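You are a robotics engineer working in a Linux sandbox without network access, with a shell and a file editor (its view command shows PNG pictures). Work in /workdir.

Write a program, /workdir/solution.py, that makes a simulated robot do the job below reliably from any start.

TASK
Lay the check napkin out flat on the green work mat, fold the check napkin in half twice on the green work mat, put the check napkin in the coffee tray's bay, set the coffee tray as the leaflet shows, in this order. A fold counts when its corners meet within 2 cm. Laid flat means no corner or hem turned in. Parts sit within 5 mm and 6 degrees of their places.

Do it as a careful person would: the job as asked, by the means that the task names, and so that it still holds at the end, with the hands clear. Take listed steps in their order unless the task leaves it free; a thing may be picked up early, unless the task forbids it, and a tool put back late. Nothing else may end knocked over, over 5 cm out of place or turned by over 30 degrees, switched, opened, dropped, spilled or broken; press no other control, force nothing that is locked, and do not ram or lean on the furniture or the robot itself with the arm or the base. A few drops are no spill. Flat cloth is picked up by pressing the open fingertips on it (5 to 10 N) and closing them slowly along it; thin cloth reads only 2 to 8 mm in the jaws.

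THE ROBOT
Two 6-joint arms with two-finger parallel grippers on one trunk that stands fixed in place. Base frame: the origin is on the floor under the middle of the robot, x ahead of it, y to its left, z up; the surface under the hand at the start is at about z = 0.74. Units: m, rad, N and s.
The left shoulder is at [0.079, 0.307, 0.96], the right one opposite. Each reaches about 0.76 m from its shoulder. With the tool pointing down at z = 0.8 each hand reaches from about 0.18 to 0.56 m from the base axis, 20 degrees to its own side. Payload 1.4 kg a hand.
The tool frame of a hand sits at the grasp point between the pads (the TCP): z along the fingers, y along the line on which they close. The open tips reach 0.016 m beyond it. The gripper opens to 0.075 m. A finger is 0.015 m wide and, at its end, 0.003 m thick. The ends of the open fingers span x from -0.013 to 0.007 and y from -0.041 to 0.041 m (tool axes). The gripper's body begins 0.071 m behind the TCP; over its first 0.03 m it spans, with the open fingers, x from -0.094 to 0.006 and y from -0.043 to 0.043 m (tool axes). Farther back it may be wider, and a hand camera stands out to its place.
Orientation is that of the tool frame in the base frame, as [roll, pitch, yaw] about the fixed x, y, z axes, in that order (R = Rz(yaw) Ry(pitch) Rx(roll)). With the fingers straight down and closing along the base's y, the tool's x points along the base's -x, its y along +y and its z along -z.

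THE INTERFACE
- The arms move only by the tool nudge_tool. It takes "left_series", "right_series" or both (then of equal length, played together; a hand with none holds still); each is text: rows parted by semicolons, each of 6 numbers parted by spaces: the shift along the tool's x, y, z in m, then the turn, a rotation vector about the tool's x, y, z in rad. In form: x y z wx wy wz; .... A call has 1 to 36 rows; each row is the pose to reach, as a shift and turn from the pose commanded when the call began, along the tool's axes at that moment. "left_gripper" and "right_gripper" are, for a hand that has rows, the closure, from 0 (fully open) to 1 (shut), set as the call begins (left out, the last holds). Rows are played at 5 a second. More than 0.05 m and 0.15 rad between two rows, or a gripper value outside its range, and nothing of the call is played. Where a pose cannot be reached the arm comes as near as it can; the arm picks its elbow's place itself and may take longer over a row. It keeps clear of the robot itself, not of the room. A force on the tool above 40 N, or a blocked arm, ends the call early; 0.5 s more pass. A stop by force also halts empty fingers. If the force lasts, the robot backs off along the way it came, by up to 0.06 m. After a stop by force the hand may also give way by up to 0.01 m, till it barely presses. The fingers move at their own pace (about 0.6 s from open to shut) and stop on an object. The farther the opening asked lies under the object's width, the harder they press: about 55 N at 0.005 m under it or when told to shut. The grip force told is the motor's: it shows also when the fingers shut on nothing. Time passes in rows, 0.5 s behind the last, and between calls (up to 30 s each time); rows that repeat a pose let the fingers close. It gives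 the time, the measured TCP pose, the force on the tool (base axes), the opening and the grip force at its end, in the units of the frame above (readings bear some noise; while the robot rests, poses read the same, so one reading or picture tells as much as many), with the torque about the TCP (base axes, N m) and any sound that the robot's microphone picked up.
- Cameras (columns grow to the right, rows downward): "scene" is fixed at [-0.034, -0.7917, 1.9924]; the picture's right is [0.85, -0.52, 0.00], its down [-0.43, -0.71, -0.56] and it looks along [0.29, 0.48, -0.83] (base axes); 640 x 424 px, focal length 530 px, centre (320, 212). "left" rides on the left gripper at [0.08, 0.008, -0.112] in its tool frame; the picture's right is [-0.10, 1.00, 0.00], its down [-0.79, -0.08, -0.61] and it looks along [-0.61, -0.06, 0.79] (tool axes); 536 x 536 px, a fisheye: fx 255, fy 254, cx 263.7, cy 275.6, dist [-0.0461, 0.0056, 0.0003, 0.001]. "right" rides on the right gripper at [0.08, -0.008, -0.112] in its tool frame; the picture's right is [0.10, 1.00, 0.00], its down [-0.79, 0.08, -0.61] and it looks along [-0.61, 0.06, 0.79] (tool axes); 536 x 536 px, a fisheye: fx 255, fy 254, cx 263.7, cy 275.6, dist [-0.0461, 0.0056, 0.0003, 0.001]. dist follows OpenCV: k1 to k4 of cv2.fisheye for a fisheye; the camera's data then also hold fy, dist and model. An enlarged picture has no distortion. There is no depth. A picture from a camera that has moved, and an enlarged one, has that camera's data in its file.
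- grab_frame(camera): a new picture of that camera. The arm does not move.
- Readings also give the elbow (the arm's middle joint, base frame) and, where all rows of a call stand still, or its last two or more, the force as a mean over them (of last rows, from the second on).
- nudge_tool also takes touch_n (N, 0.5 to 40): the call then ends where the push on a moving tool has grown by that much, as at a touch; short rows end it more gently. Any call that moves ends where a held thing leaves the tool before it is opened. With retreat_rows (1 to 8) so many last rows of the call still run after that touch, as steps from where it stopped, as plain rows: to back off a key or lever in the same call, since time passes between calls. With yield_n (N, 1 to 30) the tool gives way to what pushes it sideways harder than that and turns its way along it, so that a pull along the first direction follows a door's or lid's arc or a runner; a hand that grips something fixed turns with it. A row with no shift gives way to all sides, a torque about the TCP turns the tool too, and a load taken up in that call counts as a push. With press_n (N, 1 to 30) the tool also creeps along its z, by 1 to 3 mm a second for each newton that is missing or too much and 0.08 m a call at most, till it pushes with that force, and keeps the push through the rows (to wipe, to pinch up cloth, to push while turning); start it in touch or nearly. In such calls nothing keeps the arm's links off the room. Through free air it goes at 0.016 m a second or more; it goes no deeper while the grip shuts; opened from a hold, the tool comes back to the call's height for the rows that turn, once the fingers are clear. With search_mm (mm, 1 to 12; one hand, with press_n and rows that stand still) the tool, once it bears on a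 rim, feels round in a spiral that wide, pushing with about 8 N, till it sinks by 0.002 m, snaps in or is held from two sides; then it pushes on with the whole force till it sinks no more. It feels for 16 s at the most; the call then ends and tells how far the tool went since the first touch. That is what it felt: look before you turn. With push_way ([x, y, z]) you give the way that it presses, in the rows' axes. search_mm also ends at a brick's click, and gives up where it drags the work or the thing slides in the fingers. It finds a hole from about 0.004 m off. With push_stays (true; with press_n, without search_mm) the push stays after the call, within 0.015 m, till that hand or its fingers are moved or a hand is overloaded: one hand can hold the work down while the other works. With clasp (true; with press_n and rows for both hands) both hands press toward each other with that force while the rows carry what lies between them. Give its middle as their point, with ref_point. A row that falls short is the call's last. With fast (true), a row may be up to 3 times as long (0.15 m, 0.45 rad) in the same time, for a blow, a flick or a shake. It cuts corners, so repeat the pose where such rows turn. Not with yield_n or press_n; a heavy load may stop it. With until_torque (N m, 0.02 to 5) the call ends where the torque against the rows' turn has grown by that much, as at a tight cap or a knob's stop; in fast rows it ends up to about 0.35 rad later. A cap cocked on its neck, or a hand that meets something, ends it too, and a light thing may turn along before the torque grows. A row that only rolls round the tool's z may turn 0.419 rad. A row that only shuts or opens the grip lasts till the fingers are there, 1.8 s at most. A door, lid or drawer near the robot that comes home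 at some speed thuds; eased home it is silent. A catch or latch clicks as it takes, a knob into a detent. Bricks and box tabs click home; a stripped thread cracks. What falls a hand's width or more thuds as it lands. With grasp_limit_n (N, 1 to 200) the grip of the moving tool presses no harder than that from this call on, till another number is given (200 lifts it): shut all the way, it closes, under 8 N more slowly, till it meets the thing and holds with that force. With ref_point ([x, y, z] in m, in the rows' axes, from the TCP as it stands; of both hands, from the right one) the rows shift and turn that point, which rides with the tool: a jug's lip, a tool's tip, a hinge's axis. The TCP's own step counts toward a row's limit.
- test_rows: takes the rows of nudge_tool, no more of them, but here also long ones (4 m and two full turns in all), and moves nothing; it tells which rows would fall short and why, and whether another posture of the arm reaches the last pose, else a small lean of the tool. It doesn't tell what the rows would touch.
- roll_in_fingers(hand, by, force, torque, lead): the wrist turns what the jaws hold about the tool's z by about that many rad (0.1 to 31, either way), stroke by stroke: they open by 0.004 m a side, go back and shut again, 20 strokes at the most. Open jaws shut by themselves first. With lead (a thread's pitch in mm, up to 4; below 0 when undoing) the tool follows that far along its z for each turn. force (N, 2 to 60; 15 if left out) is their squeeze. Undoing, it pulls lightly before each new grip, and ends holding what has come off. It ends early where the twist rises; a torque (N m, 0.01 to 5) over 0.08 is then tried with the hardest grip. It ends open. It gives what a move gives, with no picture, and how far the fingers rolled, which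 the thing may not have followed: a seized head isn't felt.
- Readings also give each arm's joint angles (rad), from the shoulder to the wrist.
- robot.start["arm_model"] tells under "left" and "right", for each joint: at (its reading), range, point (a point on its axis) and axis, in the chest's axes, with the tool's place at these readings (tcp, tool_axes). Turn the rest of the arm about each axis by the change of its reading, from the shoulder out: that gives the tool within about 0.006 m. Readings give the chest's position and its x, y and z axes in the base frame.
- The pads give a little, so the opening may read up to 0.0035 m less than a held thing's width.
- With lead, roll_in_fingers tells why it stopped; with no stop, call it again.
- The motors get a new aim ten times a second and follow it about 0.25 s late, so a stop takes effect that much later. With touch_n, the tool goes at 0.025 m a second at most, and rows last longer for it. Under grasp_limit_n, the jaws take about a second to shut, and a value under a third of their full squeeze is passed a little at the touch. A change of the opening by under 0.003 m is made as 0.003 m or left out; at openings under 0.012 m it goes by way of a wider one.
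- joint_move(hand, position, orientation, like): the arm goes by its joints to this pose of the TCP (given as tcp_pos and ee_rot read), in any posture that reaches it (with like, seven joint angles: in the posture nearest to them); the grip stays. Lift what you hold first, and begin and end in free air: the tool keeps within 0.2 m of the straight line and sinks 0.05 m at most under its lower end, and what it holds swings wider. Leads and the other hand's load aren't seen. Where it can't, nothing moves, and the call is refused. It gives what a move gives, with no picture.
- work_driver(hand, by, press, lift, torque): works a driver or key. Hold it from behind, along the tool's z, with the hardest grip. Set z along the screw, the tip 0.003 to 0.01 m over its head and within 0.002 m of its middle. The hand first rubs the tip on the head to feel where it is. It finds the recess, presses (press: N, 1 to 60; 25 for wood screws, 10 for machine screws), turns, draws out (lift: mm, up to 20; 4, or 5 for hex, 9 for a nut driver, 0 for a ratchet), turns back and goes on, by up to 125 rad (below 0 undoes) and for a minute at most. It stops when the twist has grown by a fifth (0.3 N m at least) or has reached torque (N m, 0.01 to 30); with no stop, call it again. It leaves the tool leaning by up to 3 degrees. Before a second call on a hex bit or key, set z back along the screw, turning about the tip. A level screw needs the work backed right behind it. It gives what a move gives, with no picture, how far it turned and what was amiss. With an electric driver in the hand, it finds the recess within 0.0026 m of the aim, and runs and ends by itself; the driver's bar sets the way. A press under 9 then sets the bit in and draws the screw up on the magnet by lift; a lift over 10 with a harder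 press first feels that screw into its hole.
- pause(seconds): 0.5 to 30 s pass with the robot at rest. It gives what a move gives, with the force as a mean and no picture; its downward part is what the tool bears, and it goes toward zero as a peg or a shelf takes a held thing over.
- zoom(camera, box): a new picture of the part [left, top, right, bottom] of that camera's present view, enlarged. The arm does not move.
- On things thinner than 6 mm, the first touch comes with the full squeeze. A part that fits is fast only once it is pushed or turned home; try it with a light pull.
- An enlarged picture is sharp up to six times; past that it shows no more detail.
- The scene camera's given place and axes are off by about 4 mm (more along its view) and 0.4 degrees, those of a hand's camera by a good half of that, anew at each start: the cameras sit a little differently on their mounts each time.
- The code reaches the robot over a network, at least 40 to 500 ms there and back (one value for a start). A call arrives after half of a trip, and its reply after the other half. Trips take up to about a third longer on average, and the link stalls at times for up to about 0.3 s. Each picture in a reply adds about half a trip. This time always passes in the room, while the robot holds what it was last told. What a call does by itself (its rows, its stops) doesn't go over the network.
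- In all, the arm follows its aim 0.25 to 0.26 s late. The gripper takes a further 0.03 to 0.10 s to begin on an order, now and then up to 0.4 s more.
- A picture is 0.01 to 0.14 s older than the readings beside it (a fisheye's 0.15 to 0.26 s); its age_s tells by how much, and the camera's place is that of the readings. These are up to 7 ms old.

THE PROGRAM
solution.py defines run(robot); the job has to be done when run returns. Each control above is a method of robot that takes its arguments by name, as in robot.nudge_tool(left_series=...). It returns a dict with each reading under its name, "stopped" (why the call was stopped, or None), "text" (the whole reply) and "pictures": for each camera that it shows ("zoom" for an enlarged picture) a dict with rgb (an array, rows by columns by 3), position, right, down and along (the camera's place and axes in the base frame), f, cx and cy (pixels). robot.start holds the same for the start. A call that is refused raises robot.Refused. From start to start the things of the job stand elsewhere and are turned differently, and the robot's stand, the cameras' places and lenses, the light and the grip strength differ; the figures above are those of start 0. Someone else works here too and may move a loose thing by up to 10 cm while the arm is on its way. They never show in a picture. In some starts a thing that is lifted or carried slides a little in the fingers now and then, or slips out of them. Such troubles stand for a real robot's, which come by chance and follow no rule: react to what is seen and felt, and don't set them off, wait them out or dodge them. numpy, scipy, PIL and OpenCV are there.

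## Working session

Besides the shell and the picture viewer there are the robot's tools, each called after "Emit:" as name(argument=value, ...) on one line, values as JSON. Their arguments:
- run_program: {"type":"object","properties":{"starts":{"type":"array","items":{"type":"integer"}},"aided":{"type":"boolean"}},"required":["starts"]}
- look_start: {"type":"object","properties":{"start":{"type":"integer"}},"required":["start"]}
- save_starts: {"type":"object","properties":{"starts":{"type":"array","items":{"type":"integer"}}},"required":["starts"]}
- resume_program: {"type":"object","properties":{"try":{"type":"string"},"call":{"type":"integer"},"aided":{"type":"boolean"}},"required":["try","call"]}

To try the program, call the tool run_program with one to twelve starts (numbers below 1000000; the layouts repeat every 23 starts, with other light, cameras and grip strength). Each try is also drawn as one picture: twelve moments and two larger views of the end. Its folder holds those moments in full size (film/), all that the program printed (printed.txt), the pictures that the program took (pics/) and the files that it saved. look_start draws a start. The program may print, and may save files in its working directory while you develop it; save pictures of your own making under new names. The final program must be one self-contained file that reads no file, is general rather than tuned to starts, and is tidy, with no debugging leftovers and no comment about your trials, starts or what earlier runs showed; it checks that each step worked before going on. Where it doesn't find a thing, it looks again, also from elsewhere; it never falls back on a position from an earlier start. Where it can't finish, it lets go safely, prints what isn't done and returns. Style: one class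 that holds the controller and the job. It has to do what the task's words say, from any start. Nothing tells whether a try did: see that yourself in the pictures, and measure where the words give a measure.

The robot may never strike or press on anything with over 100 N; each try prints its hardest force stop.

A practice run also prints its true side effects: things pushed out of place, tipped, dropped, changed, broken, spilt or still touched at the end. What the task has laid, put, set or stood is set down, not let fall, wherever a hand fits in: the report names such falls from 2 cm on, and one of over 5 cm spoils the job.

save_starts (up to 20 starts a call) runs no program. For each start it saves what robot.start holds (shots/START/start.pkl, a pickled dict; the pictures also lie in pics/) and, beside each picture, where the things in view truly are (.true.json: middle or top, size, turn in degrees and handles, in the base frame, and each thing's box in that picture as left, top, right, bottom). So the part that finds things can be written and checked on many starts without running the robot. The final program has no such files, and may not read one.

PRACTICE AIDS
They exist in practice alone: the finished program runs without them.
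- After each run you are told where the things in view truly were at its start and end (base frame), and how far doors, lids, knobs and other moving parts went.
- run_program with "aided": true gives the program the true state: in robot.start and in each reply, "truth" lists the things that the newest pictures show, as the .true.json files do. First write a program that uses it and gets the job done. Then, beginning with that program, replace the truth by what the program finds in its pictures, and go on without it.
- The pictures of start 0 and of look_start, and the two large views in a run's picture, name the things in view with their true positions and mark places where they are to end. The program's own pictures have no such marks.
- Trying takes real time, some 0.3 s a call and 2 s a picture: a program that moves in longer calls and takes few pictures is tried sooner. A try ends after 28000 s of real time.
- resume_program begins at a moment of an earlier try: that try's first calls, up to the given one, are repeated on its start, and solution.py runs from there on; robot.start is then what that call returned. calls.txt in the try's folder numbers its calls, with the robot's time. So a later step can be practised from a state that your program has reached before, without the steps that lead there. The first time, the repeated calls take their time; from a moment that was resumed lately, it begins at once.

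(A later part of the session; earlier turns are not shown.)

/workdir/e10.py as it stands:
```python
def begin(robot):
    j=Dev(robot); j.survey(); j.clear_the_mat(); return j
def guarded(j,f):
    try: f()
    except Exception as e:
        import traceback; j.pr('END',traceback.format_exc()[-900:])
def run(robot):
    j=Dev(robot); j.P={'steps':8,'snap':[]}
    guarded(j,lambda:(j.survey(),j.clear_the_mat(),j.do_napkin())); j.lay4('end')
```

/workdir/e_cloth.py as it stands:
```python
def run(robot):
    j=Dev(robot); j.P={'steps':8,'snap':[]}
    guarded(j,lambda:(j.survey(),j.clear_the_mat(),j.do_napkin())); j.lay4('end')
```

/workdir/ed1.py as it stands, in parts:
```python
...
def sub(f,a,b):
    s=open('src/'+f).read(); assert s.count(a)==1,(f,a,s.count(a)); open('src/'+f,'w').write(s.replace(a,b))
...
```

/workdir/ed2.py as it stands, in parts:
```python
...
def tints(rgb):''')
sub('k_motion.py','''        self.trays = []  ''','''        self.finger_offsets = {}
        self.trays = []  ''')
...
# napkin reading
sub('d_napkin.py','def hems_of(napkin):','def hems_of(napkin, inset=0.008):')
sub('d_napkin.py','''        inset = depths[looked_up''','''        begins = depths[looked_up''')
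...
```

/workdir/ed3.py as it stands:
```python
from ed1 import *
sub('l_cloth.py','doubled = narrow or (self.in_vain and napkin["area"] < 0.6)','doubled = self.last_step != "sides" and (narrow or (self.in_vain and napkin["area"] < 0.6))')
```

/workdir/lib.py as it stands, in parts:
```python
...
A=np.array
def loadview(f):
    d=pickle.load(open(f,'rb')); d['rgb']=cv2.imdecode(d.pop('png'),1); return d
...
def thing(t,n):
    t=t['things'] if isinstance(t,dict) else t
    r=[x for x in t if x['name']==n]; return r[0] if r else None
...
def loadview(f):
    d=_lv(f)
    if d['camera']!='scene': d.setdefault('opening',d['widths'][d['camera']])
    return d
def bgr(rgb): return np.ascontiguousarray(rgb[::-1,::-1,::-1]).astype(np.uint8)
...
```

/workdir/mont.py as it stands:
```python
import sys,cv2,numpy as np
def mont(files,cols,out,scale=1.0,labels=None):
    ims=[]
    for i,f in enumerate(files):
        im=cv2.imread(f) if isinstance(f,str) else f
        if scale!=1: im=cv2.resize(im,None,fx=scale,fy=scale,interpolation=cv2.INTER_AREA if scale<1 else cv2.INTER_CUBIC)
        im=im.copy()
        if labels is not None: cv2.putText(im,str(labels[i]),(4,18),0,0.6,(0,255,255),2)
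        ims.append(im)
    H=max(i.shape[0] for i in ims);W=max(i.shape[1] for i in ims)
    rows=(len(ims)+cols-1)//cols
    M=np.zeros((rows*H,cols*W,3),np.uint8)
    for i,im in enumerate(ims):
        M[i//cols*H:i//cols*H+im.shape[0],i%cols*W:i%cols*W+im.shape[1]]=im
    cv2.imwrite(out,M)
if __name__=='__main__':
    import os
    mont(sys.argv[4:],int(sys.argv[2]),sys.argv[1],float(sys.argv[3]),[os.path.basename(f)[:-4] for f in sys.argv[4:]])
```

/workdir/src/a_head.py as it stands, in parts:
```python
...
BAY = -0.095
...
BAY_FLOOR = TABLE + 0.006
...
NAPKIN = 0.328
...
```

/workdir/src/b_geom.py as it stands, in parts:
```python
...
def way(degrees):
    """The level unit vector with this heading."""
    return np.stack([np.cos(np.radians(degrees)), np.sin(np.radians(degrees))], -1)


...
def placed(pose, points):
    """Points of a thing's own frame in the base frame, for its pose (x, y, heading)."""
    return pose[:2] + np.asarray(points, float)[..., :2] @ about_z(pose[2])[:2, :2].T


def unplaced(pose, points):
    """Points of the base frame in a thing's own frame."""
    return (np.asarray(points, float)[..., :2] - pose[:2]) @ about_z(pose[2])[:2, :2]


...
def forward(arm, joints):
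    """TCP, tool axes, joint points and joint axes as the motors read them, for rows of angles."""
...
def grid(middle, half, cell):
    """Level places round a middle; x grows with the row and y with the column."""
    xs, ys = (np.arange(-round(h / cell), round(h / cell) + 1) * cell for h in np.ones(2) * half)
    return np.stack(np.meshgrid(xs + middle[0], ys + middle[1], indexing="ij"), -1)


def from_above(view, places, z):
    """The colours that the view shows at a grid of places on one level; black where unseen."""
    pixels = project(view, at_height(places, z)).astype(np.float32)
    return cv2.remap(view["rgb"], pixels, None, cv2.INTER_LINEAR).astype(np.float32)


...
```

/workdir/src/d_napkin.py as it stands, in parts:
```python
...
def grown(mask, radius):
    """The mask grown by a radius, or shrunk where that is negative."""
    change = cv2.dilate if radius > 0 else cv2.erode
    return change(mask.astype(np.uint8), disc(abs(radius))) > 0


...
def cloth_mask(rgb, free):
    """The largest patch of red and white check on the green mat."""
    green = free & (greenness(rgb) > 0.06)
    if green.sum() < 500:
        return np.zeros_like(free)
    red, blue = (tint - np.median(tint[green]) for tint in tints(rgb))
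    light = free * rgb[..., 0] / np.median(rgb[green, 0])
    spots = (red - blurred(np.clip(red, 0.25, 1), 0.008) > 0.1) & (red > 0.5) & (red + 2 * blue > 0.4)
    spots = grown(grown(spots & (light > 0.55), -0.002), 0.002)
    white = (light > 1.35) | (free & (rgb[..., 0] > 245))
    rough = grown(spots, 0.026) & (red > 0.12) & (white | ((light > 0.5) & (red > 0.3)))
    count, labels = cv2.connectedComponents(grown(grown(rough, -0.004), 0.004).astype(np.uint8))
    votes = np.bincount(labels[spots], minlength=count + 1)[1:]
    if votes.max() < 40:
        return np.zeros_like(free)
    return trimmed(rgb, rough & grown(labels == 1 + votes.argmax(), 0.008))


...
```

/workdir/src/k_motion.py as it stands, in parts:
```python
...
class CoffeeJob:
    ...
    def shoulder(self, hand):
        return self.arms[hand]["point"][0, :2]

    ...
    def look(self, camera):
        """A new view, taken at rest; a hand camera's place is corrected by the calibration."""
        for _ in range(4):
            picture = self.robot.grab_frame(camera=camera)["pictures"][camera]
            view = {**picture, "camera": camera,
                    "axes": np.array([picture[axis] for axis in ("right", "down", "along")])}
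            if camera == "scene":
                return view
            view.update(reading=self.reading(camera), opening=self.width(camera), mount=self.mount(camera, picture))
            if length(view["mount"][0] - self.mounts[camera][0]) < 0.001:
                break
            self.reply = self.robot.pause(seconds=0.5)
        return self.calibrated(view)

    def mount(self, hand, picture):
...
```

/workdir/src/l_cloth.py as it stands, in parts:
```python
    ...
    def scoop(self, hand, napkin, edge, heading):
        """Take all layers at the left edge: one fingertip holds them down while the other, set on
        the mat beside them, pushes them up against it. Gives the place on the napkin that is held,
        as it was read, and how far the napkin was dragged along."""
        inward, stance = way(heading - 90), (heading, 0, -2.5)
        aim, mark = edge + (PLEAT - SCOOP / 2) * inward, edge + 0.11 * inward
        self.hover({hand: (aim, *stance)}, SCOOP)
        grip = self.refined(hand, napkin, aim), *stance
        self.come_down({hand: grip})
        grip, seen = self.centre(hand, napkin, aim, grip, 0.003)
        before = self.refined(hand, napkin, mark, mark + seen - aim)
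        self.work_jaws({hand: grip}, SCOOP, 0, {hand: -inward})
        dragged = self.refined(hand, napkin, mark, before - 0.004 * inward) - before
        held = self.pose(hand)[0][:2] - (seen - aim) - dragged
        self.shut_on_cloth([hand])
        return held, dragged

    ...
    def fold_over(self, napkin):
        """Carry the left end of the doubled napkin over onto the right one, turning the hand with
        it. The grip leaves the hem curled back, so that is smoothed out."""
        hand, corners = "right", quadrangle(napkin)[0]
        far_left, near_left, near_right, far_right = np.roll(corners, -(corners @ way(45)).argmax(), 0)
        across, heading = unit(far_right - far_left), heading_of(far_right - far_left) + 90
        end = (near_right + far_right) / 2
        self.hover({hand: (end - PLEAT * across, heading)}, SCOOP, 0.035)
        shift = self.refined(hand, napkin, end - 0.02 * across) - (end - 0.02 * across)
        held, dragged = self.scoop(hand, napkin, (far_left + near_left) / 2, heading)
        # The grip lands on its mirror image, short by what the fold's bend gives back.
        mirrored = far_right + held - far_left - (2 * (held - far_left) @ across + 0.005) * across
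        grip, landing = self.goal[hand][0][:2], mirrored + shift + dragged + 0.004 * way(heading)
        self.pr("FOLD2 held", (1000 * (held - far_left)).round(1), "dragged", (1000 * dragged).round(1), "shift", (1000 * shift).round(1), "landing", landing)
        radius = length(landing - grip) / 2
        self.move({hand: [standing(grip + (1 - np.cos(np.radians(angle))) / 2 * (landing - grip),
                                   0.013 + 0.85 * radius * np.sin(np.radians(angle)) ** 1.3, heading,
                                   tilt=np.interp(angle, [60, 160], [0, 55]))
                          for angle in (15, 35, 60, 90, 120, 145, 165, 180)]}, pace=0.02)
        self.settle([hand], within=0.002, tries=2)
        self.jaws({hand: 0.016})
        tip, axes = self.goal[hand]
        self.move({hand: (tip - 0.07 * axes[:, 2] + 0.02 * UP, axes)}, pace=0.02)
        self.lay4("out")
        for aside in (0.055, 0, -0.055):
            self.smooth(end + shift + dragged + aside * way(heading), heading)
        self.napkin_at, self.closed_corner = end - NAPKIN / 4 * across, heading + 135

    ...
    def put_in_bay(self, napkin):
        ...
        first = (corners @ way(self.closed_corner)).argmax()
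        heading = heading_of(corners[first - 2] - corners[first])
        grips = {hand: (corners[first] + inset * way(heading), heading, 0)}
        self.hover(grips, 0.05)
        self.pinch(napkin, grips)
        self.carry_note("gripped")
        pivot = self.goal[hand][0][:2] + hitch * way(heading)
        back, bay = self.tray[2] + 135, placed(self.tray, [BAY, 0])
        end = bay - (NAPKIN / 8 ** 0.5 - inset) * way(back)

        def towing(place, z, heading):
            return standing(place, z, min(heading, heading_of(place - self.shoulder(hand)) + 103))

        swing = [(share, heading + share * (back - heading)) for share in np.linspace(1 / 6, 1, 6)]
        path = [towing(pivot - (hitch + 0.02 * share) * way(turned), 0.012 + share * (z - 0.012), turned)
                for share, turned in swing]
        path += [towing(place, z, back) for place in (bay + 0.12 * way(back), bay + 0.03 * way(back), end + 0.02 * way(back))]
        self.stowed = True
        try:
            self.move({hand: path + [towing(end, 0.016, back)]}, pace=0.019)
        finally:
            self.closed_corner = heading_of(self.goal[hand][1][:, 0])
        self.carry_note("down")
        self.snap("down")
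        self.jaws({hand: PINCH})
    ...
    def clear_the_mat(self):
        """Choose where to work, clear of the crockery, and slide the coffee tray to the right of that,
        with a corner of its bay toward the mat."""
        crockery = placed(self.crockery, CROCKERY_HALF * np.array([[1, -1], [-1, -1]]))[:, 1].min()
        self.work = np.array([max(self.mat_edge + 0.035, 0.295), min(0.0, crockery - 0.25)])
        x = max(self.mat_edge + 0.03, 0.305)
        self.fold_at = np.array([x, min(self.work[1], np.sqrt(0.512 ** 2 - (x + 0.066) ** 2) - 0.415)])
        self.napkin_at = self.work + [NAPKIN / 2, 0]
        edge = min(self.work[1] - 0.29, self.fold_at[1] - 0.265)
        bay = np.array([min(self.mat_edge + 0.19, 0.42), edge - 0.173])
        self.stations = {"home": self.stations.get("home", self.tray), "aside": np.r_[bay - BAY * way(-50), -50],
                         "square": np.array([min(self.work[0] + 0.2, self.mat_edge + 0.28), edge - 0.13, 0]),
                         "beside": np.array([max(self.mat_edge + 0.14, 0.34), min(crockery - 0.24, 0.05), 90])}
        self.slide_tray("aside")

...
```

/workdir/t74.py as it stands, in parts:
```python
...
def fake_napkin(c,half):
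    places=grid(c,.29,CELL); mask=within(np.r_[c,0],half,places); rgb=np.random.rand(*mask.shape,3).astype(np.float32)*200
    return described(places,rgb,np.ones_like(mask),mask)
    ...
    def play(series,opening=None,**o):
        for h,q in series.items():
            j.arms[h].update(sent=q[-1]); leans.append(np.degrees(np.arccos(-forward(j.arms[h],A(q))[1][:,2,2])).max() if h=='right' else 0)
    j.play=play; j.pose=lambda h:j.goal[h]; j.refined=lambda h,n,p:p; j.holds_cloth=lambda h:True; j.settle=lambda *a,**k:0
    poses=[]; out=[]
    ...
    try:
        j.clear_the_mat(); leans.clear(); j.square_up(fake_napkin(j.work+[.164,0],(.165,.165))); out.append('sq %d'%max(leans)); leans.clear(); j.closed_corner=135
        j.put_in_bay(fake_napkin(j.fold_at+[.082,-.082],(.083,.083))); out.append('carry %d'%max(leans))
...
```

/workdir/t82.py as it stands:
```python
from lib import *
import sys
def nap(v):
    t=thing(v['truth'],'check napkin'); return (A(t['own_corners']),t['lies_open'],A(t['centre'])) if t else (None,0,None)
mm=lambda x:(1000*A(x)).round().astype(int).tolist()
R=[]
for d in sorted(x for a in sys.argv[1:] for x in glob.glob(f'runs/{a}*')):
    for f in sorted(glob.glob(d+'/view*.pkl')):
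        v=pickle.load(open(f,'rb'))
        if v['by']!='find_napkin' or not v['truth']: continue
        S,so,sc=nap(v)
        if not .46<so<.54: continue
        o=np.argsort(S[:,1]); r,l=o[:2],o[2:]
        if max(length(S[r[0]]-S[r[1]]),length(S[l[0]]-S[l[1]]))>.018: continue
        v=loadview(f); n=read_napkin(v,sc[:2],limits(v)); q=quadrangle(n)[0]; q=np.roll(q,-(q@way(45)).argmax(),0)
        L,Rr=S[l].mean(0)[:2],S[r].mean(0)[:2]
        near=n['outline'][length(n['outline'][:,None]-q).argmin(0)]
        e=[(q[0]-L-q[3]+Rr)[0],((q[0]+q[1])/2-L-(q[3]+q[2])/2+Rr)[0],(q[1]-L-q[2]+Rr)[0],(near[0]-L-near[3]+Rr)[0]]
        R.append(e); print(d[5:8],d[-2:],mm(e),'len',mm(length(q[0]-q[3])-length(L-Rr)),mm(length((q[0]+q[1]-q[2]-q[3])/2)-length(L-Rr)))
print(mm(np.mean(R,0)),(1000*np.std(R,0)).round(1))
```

```bash
cd /workdir && python3 t82.py 111; for d in runs/111_start5{6,8} runs/110_start5{1,4}; do echo == $d; grep -E '^SIGHT' $d/log.txt | cut -c1-60 | sed -n 5,9p; sed -n '/^L folds 2/,/^L bay at/p' $d/log.txt | grep -v ' l \[' | grep -E 'put_in_bay|SHIFT|SIGHT|NAP' | cut -c1-150; done; cat > t88.py <<'E'
from lib import *
import sys
ims=[];names=[]
for a in sys.argv[1:]:
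    r,vs=a.split(':')
    for k in vs.split(','):
        v=loadview(f'runs/{r}/view{int(k):03d}.pkl'); t=thing(v['truth'],'coffee tray'); T=A([*t['centre'][:2],t['yaw']+90])
        P=placed(T,grid((BAY+.02,0),.17,.001)); ims.append(bgr(from_above(v,P,BAY_FLOOR+.006))); names.append(r[-2:]+':'+k)
        n=thing(v['truth'],'check napkin'); print(r,T,(1000*(unplaced(T,A(n['centre']))-[BAY,0])).round(),(1000*(unplaced(T,A(n['own_corners']))-[BAY,0])).round().tolist())
mont(ims,4,'v/a.png',1,names)
E
python3 t88.py 111_start56:30 111_start58:31 110_start51:25 110_start54:$(grep 'napkin_in_bay$' runs/110_start54/log.txt | head -1 | awk '{print $2}')
```

```text
111 56 [5, 3, 0, 6] len 11 11
111 57 [3, 3, 3, -2] len 4 8
111 58 [3, 3, 3, 2] len 6 6
[4, 3, 2, 2] [1.1 0.1 1.3 3.3]
== runs/111_start56
SIGHT left [ 0.56   -0.2653  6.0567] 1 [[0.2, -1.2, -0.0, -4
SIGHT right [ 0.5561 -0.2663  6.1898] 1 [[-0.0, -0.2, -0.4, 
SIGHT right [  0.4847  -0.614  -47.9957] 2 [[-0.0, -0.2, -0.
SIGHT right [  0.4847  -0.6144 -47.9825] 2 [[-0.0, -0.3, -0.
  hover<put_in_bay c164 t 248.1 1072 r [ 0.342 -0.102  0.823] err [ 1.  0. -2.] F [0.9, 0.1, 0.3] w 0.0496 0.0
SHIFT right [-0.002  -0.0034] 0.9622131
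  put_in_bay<napkin_step c172 t 265.6 1172 r [ 0.415 -0.64   0.759] err [-1. -1.  3.] F [-2.4, 2.5, 0.7] w 0.0024 49.9
  jaws<put_in_bay c173 t 266.8 1181 r [ 0.416 -0.641  0.758] err [-1. -1.  2.] F [-1.6, 2.2, 0.7] w 0.0403 0.0
  put_in_bay<napkin_step c174 t 267.9 1187 r [ 0.416 -0.64   0.801] err [-0. -0.  1.] F [-0.1, 0.9, -1.5] w 0.0403 0.1
  put_in_bay<napkin_step c175 t 270.4 1190 r [ 0.415 -0.632  0.803] err [-2. -1.  3.] F [-3.7, 3.0, -1.0] w 0.0224 0.1
  put_in_bay<napkin_step c176 t 272.4 1199 r [ 0.415 -0.633  0.75 ] err [-1. -2.  2.] F [-0.6, 0.3, 8.6] w 0.0224 0.1
  put_in_bay<napkin_step c177 t 273.9 1208 r [ 0.415 -0.633  0.859] err [-1. -1.  4.] F [1.8, -2.8, 1.1] w 0.0224 0.1
SIGHT right [  0.4847  -0.6144 -47.9825] 2 [[-0.0, -0.3, -0.4, -5.6, 0.4, -1.2, -25.7, -2.1, 0.8, -0.4, 1.2, -0.3], [-0.1, -0.3, -0.0, 0.8, -1.9, 3.5,
== runs/111_start58
SIGHT left [ 0.4195 -0.1951  0.8619] 1 [[0.1, -0.1, 0.0, -0.
SIGHT right [ 0.4186 -0.1953  0.8225] 1 [[0.1, -0.1, 0.0, -0
SIGHT right [  0.4191  -0.5685 -48.2895] 2 [[0.1, -0.1, 0.0,
SIGHT right [  0.4196  -0.5682 -48.4271] 2 [[0.1, -0.1, 0.0,
  hover<put_in_bay c153 t 261.3 1088 r [ 0.306 -0.077  0.823] err [ 1. -0. -2.] F [0.6, -0.5, 0.2] w 0.05 0.1
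SHIFT right [ 0.002  -0.0052] 0.95957935
  put_in_bay<napkin_step c162 t 280.6 1189 r [ 0.351 -0.594  0.757] err [ 1. -0.  1.] F [-1.9, 1.7, 2.1] w 0.0022 54.7
  jaws<put_in_bay c163 t 281.8 1198 r [ 0.352 -0.595  0.757] err [ 2. -1.  1.] F [-1.0, 1.3, 1.2] w 0.0403 0.0
  put_in_bay<napkin_step c164 t 283.0 1204 r [ 0.35  -0.594  0.801] err [-1. -1.  1.] F [0.0, 0.2, -0.6] w 0.0403 0.1
  put_in_bay<napkin_step c165 t 285.6 1207 r [ 0.352 -0.585  0.8  ] err [1. 0. 0.] F [-0.4, 0.3, -0.1] w 0.0222 0.1
  put_in_bay<napkin_step c166 t 287.7 1215 r [ 0.351 -0.585  0.75 ] err [0. 1. 2.] F [-0.5, -0.3, 9.1] w 0.0222 0.2
  put_in_bay<napkin_step c167 t 289.3 1223 r [ 0.352 -0.585  0.853] err [ 1.  1. -2.] F [-0.7, 1.2, -1.3] w 0.0222 0.0
SIGHT right [  0.4196  -0.5682 -48.4271] 2 [[0.1, -0.1, 0.0, -0.8, 1.2, -3.0, -3.7, -4.7, 0.4, 0.0, -0.8, -0.3], [0.0, -0.2, -0.2, -1.1, 1.0, 2.3, -5.
== runs/110_start51
SIGHT left [ 0.5169 -0.1175 10.0911] 1 [[-0.0, -0.3, -0.2, -
SIGHT right [ 0.5168 -0.1182  9.9854] 1 [[-0.0, -0.3, -0.2, 
SIGHT right [  0.4623  -0.5702 -48.0183] 2 [[-0.0, -0.3, -0.
SIGHT right [  0.4622  -0.57   -48.1478] 2 [[-0.0, -0.3, -0.
SIGHT right [  0.462   -0.5709 -48.1828] 2 [[-0.0, -0.2, -0.
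  hover<put_in_bay c133 t 213.0 788 r [ 0.301 -0.085  0.824] err [-1. -1. -1.] F [0.9, -0.2, 1.1] w 0.0499 0.1
SHIFT right [-0.0014  0.0017] 0.9332552
  put_in_bay<napkin_step c140 t 228.5 867 r [ 0.395 -0.594  0.758] err [1. 1. 2.] F [-1.1, 1.9, 1.4] w 0.0021 55.8
  jaws<put_in_bay c141 t 229.6 872 r [ 0.396 -0.595  0.756] err [2. 1. 0.] F [-0.6, 1.6, -0.4] w 0.04 0.1
  put_in_bay<napkin_step c142 t 230.6 877 r [ 0.394 -0.595  0.8  ] err [ 0.  0. -0.] F [-0.1, 1.1, -1.3] w 0.04 0.0
  put_in_bay<napkin_step c143 t 233.0 880 r [ 0.393 -0.587  0.8  ] err [-1.  1. -0.] F [-2.5, 1.3, -0.4] w 0.0221 0.2
  put_in_bay<napkin_step c144 t 234.9 892 r [ 0.393 -0.587  0.751] err [-1.  0.  3.] F [-0.2, 0.5, 11.5] w 0.0223 1.0
  put_in_bay<napkin_step c145 t 236.3 900 r [ 0.393 -0.586  0.854] err [-2.  1. -1.] F [1.0, -1.0, -0.8] w 0.0221 0.0
SIGHT right [  0.4622  -0.57   -48.1478] 2 [[-0.0, -0.3, -0.2, -0.8, 0.8, 4.1, -5.8, 1.8, -1.3, 1.0, -0.0, -0.7], [0.1, -0.1, -0.3, -1.7, 2.9, -2.2, -
== runs/110_start54
SIGHT left [ 0.6226 -0.1836  3.7174] 1 [[0.0, -0.0, 0.3, 2.8
SIGHT right [ 0.6214 -0.1838  3.7413] 1 [[0.1, -0.0, 0.2, 2.
SIGHT right [  0.4878  -0.5616 -47.2391] 2 [[0.1, -0.0, 0.2,
SIGHT right [  0.4873  -0.5611 -47.2837] 2 [[0.1, -0.0, 0.2,
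SIGHT right [  0.4868  -0.5625 -47.4021] 2 [[0.1, -0.0, 0.2,
  hover<put_in_bay c244 t 363.3 1290 r [ 0.298 -0.074  0.825] err [-1.  1. -0.] F [-0.5, 0.3, 0.3] w 0.0506 0.1
SHIFT right [0.003  0.0007] 0.9396231
  put_in_bay<napkin_step c252 t 380.8 1393 r [ 0.419 -0.585  0.757] err [-0.  2.  1.] F [-1.4, 0.2, 0.3] w 0.0025 60.1
  jaws<put_in_bay c253 t 381.9 1400 r [ 0.42  -0.586  0.757] err [0. 2. 1.] F [-1.8, 1.0, 0.1] w 0.0394 0.1
  put_in_bay<napkin_step c254 t 382.9 1402 r [ 0.419 -0.585  0.8  ] err [-1.  2. -0.] F [0.3, 0.3, -0.6] w 0.0394 0.0
  put_in_bay<napkin_step c255 t 385.6 1406 r [ 0.421 -0.578  0.799] err [ 1.  1. -1.] F [-1.2, 1.1, -0.9] w 0.0214 0.1
  put_in_bay<napkin_step c256 t 387.6 1415 r [ 0.42  -0.578  0.751] err [0. 2. 3.] F [2.9, -0.5, 12.6] w 0.0214 0.1
  put_in_bay<napkin_step c257 t 389.0 1422 r [ 0.418 -0.576  0.849] err [-1.  4. -6.] F [-2.3, 1.8, -1.6] w 0.0214 0.0
SIGHT right [  0.4873  -0.5611 -47.2837] 2 [[0.1, -0.0, 0.2, 2.8, 3.1, -0.1, 12.1, -8.3, -2.7, -0.0, -0.4, 0.9], [-0.0, -0.4, -0.1, -0.5, 1.4, -2.8, -
111_start56 [  0.48   -0.608 -48.   ] [23.  7.] [[-42.0, 94.0], [-35.0, 105.0], [-38.0, 105.0], [-38.0, 99.0]]
111_start58 [  0.418  -0.564 -49.   ] [22.  6.] [[-49.0, 91.0], [-47.0, 96.0], [-44.0, 98.0], [-45.0, 92.0]]
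110_start51 [  0.467  -0.565 -48.   ] [-5. -2.] [[-62.0, 84.0], [-65.0, 89.0], [-77.0, 85.0], [-73.0, 76.0]]
110_start54 [  0.486  -0.561 -47.   ] [ 5. 15.] [[-70.0, 94.0], [-67.0, 98.0], [-73.0, 102.0], [-72.0, 98.0]]
```

View /workdir/v/a.png

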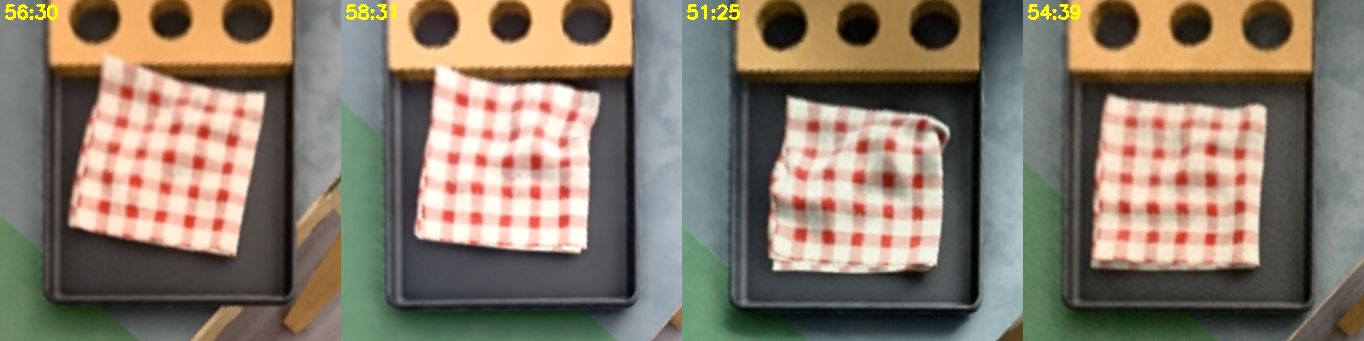

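```bash
cd /workdir && cat > ed4.py <<'E'
from ed1 import *
sub('d_napkin.py','''    count, labels = cv2.connectedComponents(grown(grown(rough, -0.004), 0.004).astype(np.uint8))
''','''    solid = grown(grown(rough, -0.004), 0.004)
    count, labels = cv2.connectedComponents((solid | (grown(~free, 0.004) & grown(solid, 0.026))).astype(np.uint8))
''')
sub('d_napkin.py','grown(labels == 1 + votes.argmax(), 0.008))','grown(solid & (labels == 1 + votes.argmax()), 0.008))')
sub('d_napkin.py','"""The largest patch of red and white check on the green mat."""','"""The largest patch of red and white check on the green mat. It may go on behind what hides it."""')
sub('k_motion.py','''        for _ in range(4):
            picture = self.robot.grab_frame''','''        for _ in range(4):
            self.reply = self.robot.pause(seconds=0.5)
            picture = self.robot.grab_frame''')
sub('k_motion.py','''                break
            self.reply = self.robot.pause(seconds=0.5)
''','''                break
''')
sub('l_cloth.py','stance = way(heading - 90), (heading, 0, -2.5)','stance = way(heading - 90), (heading, 5, -2.5)')
sub('l_cloth.py','before - 0.004 * inward','before - 0.006 * inward')
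sub('l_cloth.py','''** 1.3, heading,
''','''** 1.3, heading, 5,
''')
sub('l_cloth.py','@ across + 0.005) * across','@ across + 0.002) * across')
sub('l_cloth.py','mirrored + shift + dragged + 0.004 * way(heading)','mirrored + shift + dragged - 0.002 * way(heading)')
sub('l_cloth.py','np.sqrt(0.512 ** 2','np.sqrt(0.497 ** 2')
sub('l_cloth.py','self.shoulder(hand)) + 103))','self.shoulder(hand)) + 109))')
sub('l_cloth.py','end = bay - (NAPKIN / 8 ** 0.5 - inset) * way(back)','''inside = placed(self.tray, [BAY - 0.008, -0.003])       # the napkin trails toward the cork
        end = inside - (NAPKIN / 8 ** 0.5 - inset) * way(back)''')
sub('l_cloth.py','(bay + 0.12 * way(back), bay + 0.03 * way(back),','(bay + 0.12 * way(back), inside + 0.03 * way(back),')
sub('l_cloth.py','min(self.mat_edge + 0.19, 0.42), edge','min(self.mat_edge + 0.19, 0.41), edge')
sub('l_cloth.py','way(-50), -50]','way(-54), -54]')
E
python3 ed4.py; grep -n "hold=1" src/*.py | cut -c1-60; cat ex.py e_cloth.py > e10.py; ./mk.sh e10.py
python3 - <<'E'
s=open('/workdir/t74.py').read()
s=s.replace("j.refined=lambda h,n,p:p;","j.refined=lambda h,n,p,a=None:p; j.lay4=lambda t:0; EL=[]; LL=[];")
s=s.replace("j.arms[h].update(sent=q[-1]);","j.arms[h].update(sent=q[-1]); (EL if h=='right' else LL).append(min(x[2] for x in q) if h=='right' else np.degrees(np.arccos(-forward(j.arms[h],A(q))[1][:,2,2])).max());")
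s=s.replace("leans.clear(); j.closed_corner=135","EL.clear(); LL.clear(); pc=j.press_on_cloth; PE=[]; j.press_on_cloth=lambda *a,**k:(pc(*a,**k),PE.append(j.arms['right']['joints'][2])); j.fold_over(fake_napkin(j.fold_at+[.068,0],(.083,.168))); out.append('f2 y %.3f elbow %.2f/%.2f pin %d'%(j.fold_at[1],min(EL),min(PE),max(LL))); leans.clear(); j.closed_corner=135")
open('/workdir/t74.py','w').write(s)
E
python3 t74.py; cp v/a.png v/b.png; python3 t86.py 111_start57:20,21,28 111_start59:32,37
```

```text
src/dev.py:52:        s.travel({hand:s.viewpoint(hand,A(plac
src/k_motion.py:379:                            opening=dict
src/k_motion.py:389:            self.travel({"left": self.vi
src/k_motion.py:402:            self.travel({hand: self.view
src/k_motion.py:446:                        opening={hand: 0
src/l_cloth.py:15:            self.travel({h: self.viewpoint
src/l_cloth.py:63:                    opening=dict.fromkeys(
src/l_cloth.py:460:                    opening={"right": JAW
src/m_parts.py:47:                        opening={hand: JAW
src/m_parts.py:110:                    opening={hand: PARTS[
src/m_parts.py:146:        self.move({hand: poses[3::3]}, pa
src/m_parts.py:223:            self.move({hand: self.raised(
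0 0.268 [ 0.57 -0.35 15.  ] as [-0.11, 0.12] 0 sq 30 f2 y -0.084 elbow 0.65/0.94 pin 45 carry 6 sq [-0.11, -0.12] 0 be [-0.21, 0.0] 0 sq [-0.21, 0.0] 0 ho [-0.06, 0.12] 0
1 0.273 [  0.52  -0.32 -11.  ] as [-0.06, -0.12] 0 sq 35 f2 y -0.084 elbow 0.64/0.94 pin 45 carry 6 sq [-0.11, -0.12] 0 be [-0.21, 0.0] 0 sq [-0.21, 0.0] 0 ho [-0.06, 0.12] 0
2 0.258 [ 0.54 -0.33  5.  ] as [-0.06, -0.12] 0 sq 25 f2 y -0.104 elbow 0.85/1.09 pin 45 carry 6 sq [-0.11, -0.12] 0 be [-0.21, 0.0] 0 sq [-0.21, 0.0] 0 ho [-0.06, 0.12] 0
3 0.217 [ 0.44 -0.15 -4.  ] as [-0.06, -0.12] 0 sq 30 f2 y -0.084 elbow 0.64/0.94 pin 45 carry 6 sq [-0.11, -0.12] 0 be [-0.21, 0.0] 0 sq [-0.21, 0.0] 0 ho [-0.06, 0.12] 0
4 0.273 [ 0.56 -0.21 -2.  ] as [-0.06, -0.12] 0 sq 35 f2 y -0.084 elbow 0.64/0.94 pin 45 carry 6 sq [-0.11, -0.12] 0 be [-0.21, 0.0] 0 sq [-0.21, 0.0] 0 ho [-0.11, -0.12] 0
5 0.222 [ 0.52 -0.12 10.  ] as [-0.06, -0.12] 0 sq 30 f2 y -0.084 elbow 0.64/0.94 pin 45 carry 6 sq [-0.11, -0.12] 0 be [-0.21, 0.0] 0 sq [-0.21, 0.0] 0 ho [-0.11, -0.12] 0
6 0.253 [  0.57  -0.4  -14.  ] as [-0.11, -0.12] 0 sq 25 f2 y -0.132 elbow 0.91/1.26 pin 45 carry 6 sq [-0.16, -0.12] 0 be [-0.21, 0.0] 0 sq [-0.21, 0.0] 0 ho [-0.11, 0.12] 0
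7 0.203 [ 0.56 -0.05  2.  ] as [-0.06, -0.12] 0 sq 30 f2 y -0.084 elbow 0.65/0.94 pin 45 carry 6 sq [-0.06, -0.12] 0 be [-0.21, 0.0] 0 sq [-0.21, 0.0] 0 ho [-0.06, -0.12] 0
8 0.268 [ 0.62 -0.19  4.  ] as [-0.11, -0.12] 0 sq 30 f2 y -0.084 elbow 0.64/0.94 pin 45 carry 6 sq [-0.11, -0.12] 0 be [-0.21, 0.0] 0 sq [-0.21, 0.0] 0 ho [-0.11, -0.12] 0
9 0.268 [  0.54  -0.2  -16.  ] as [-0.06, -0.12] 0 sq 30 f2 y -0.084 elbow 0.64/0.94 pin 45 carry 6 sq [-0.11, -0.12] 0 be [-0.21, 0.0] 0 sq [-0.21, 0.0] 0 ho [-0.11, -0.12] 0
10 0.322 [ 0.55 -0.27  6.  ] as [-0.11, -0.12] 0 sq 45 f2 y -0.147 elbow 0.78/1.03 pin 47 carry 6 sq [-0.16, 0.12] 0 be [-0.21, 0.0] 0 sq [-0.21, 0.0] 0 ho [-0.06, 0.12] 0
11 0.273 [ 0.54 -0.22  4.  ] as [-0.06, -0.12] 0 sq 35 f2 y -0.084 elbow 0.64/0.94 pin 45 carry 6 sq [-0.11, -0.12] 0 be [-0.21, 0.0] 0 sq [-0.21, 0.0] 0 ho [-0.06, 0.12] 0
12 0.182 [ 0.42 -0.2   1.  ] as [-0.06, -0.12] 0 sq 30 f2 y -0.084 elbow 0.65/0.94 pin 45 carry 6 sq [-0.06, -0.12] 0 be [-0.21, 0.0] 0 sq [-0.21, 0.0] 0 ho [-0.06, -0.12] 0
13 0.302 [ 0.6  -0.18 15.  ] as [-0.11, -0.12] 0 sq 40 f2 y -0.118 elbow 0.72/0.99 pin 45 carry 6 sq [-0.16, -0.12] 0 be [-0.21, 0.0] 0 sq [-0.21, 0.0] 0 ho [-0.11, 0.12] 0
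14 0.307 [ 0.61 -0.25  3.  ] as [-0.11, -0.12] 0 sq 40 f2 y -0.125 elbow 0.73/1.00 pin 45 carry 6 sq [-0.16, -0.12] 0 be [-0.21, 0.0] 0 sq [-0.21, 0.0] 0 ho [-0.11, 0.12] 0
15 0.268 [ 0.63 -0.16 -1.  ] as [-0.11, -0.12] 0 sq 30 f2 y -0.084 elbow 0.65/0.94 pin 45 carry 6 sq [-0.11, -0.12] 0 be [-0.21, 0.0] 0 sq [-0.21, 0.0] 0 ho [-0.11, -0.12] 0
16 0.268 [ 0.55 -0.14 -1.  ] as [-0.06, -0.12] 0 sq 30 f2 y -0.084 elbow 0.65/0.94 pin 45 carry 6 sq [-0.11, -0.12] 0 be [-0.21, 0.0] 0 sq [-0.21, 0.0] 0 ho [-0.11, -0.12] 0
17 0.263 [ 0.61 -0.21  1.  ] as [-0.11, -0.12] 0 sq 25 f2 y -0.084 elbow 0.64/0.94 pin 45 carry 6 sq [-0.11, -0.12] 0 be [-0.21, 0.0] 0 sq [-0.21, 0.0] 0 ho [-0.11, -0.12] 0
18 0.312 [ 0.57 -0.32  0.  ] as [-0.11, -0.12] 0 sq 40 f2 y -0.132 elbow 0.75/1.01 pin 45 carry 6 sq [-0.16, 0.12] 0 be [-0.21, 0.0] 0 sq [-0.21, 0.0] 0 ho [-0.11, 0.12] 0
19 0.278 [ 0.54 -0.31  3.  ] as [-0.06, -0.12] 0 sq 35 f2 y -0.087 elbow 0.65/0.95 pin 45 carry 6 sq [-0.11, -0.12] 0 be [-0.21, 0.0] 0 sq [-0.21, 0.0] 0 ho [-0.06, 0.12] 0
20 0.258 [ 0.54 -0.32  2.  ] as [-0.06, -0.12] 0 sq 30 f2 y -0.084 elbow 0.65/0.94 pin 45 carry 6 sq [-0.11, -0.12] 0 be [-0.21, 0.0] 0 sq [-0.21, 0.0] 0 ho [-0.06, 0.12] 0
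21 0.273 [ 0.51 -0.1  -1.  ] as [-0.06, -0.12] 0 sq 35 f2 y -0.084 elbow 0.64/0.94 pin 45 carry 6 sq [-0.11, -0.12] 0 be [-0.21, 0.0] 0 sq [-0.21, 0.0] 0 ho [-0.11, -0.12] 0
22 0.268 [  0.53  -0.28 -11.  ] as [-0.06, -0.12] 0 sq 30 f2 y -0.084 elbow 0.64/0.94 pin 45 carry 6 sq [-0.11, -0.12] 0 be [-0.21, 0.0] 0 sq [-0.21, 0.0] 0 ho [-0.06, 0.12] 0
```

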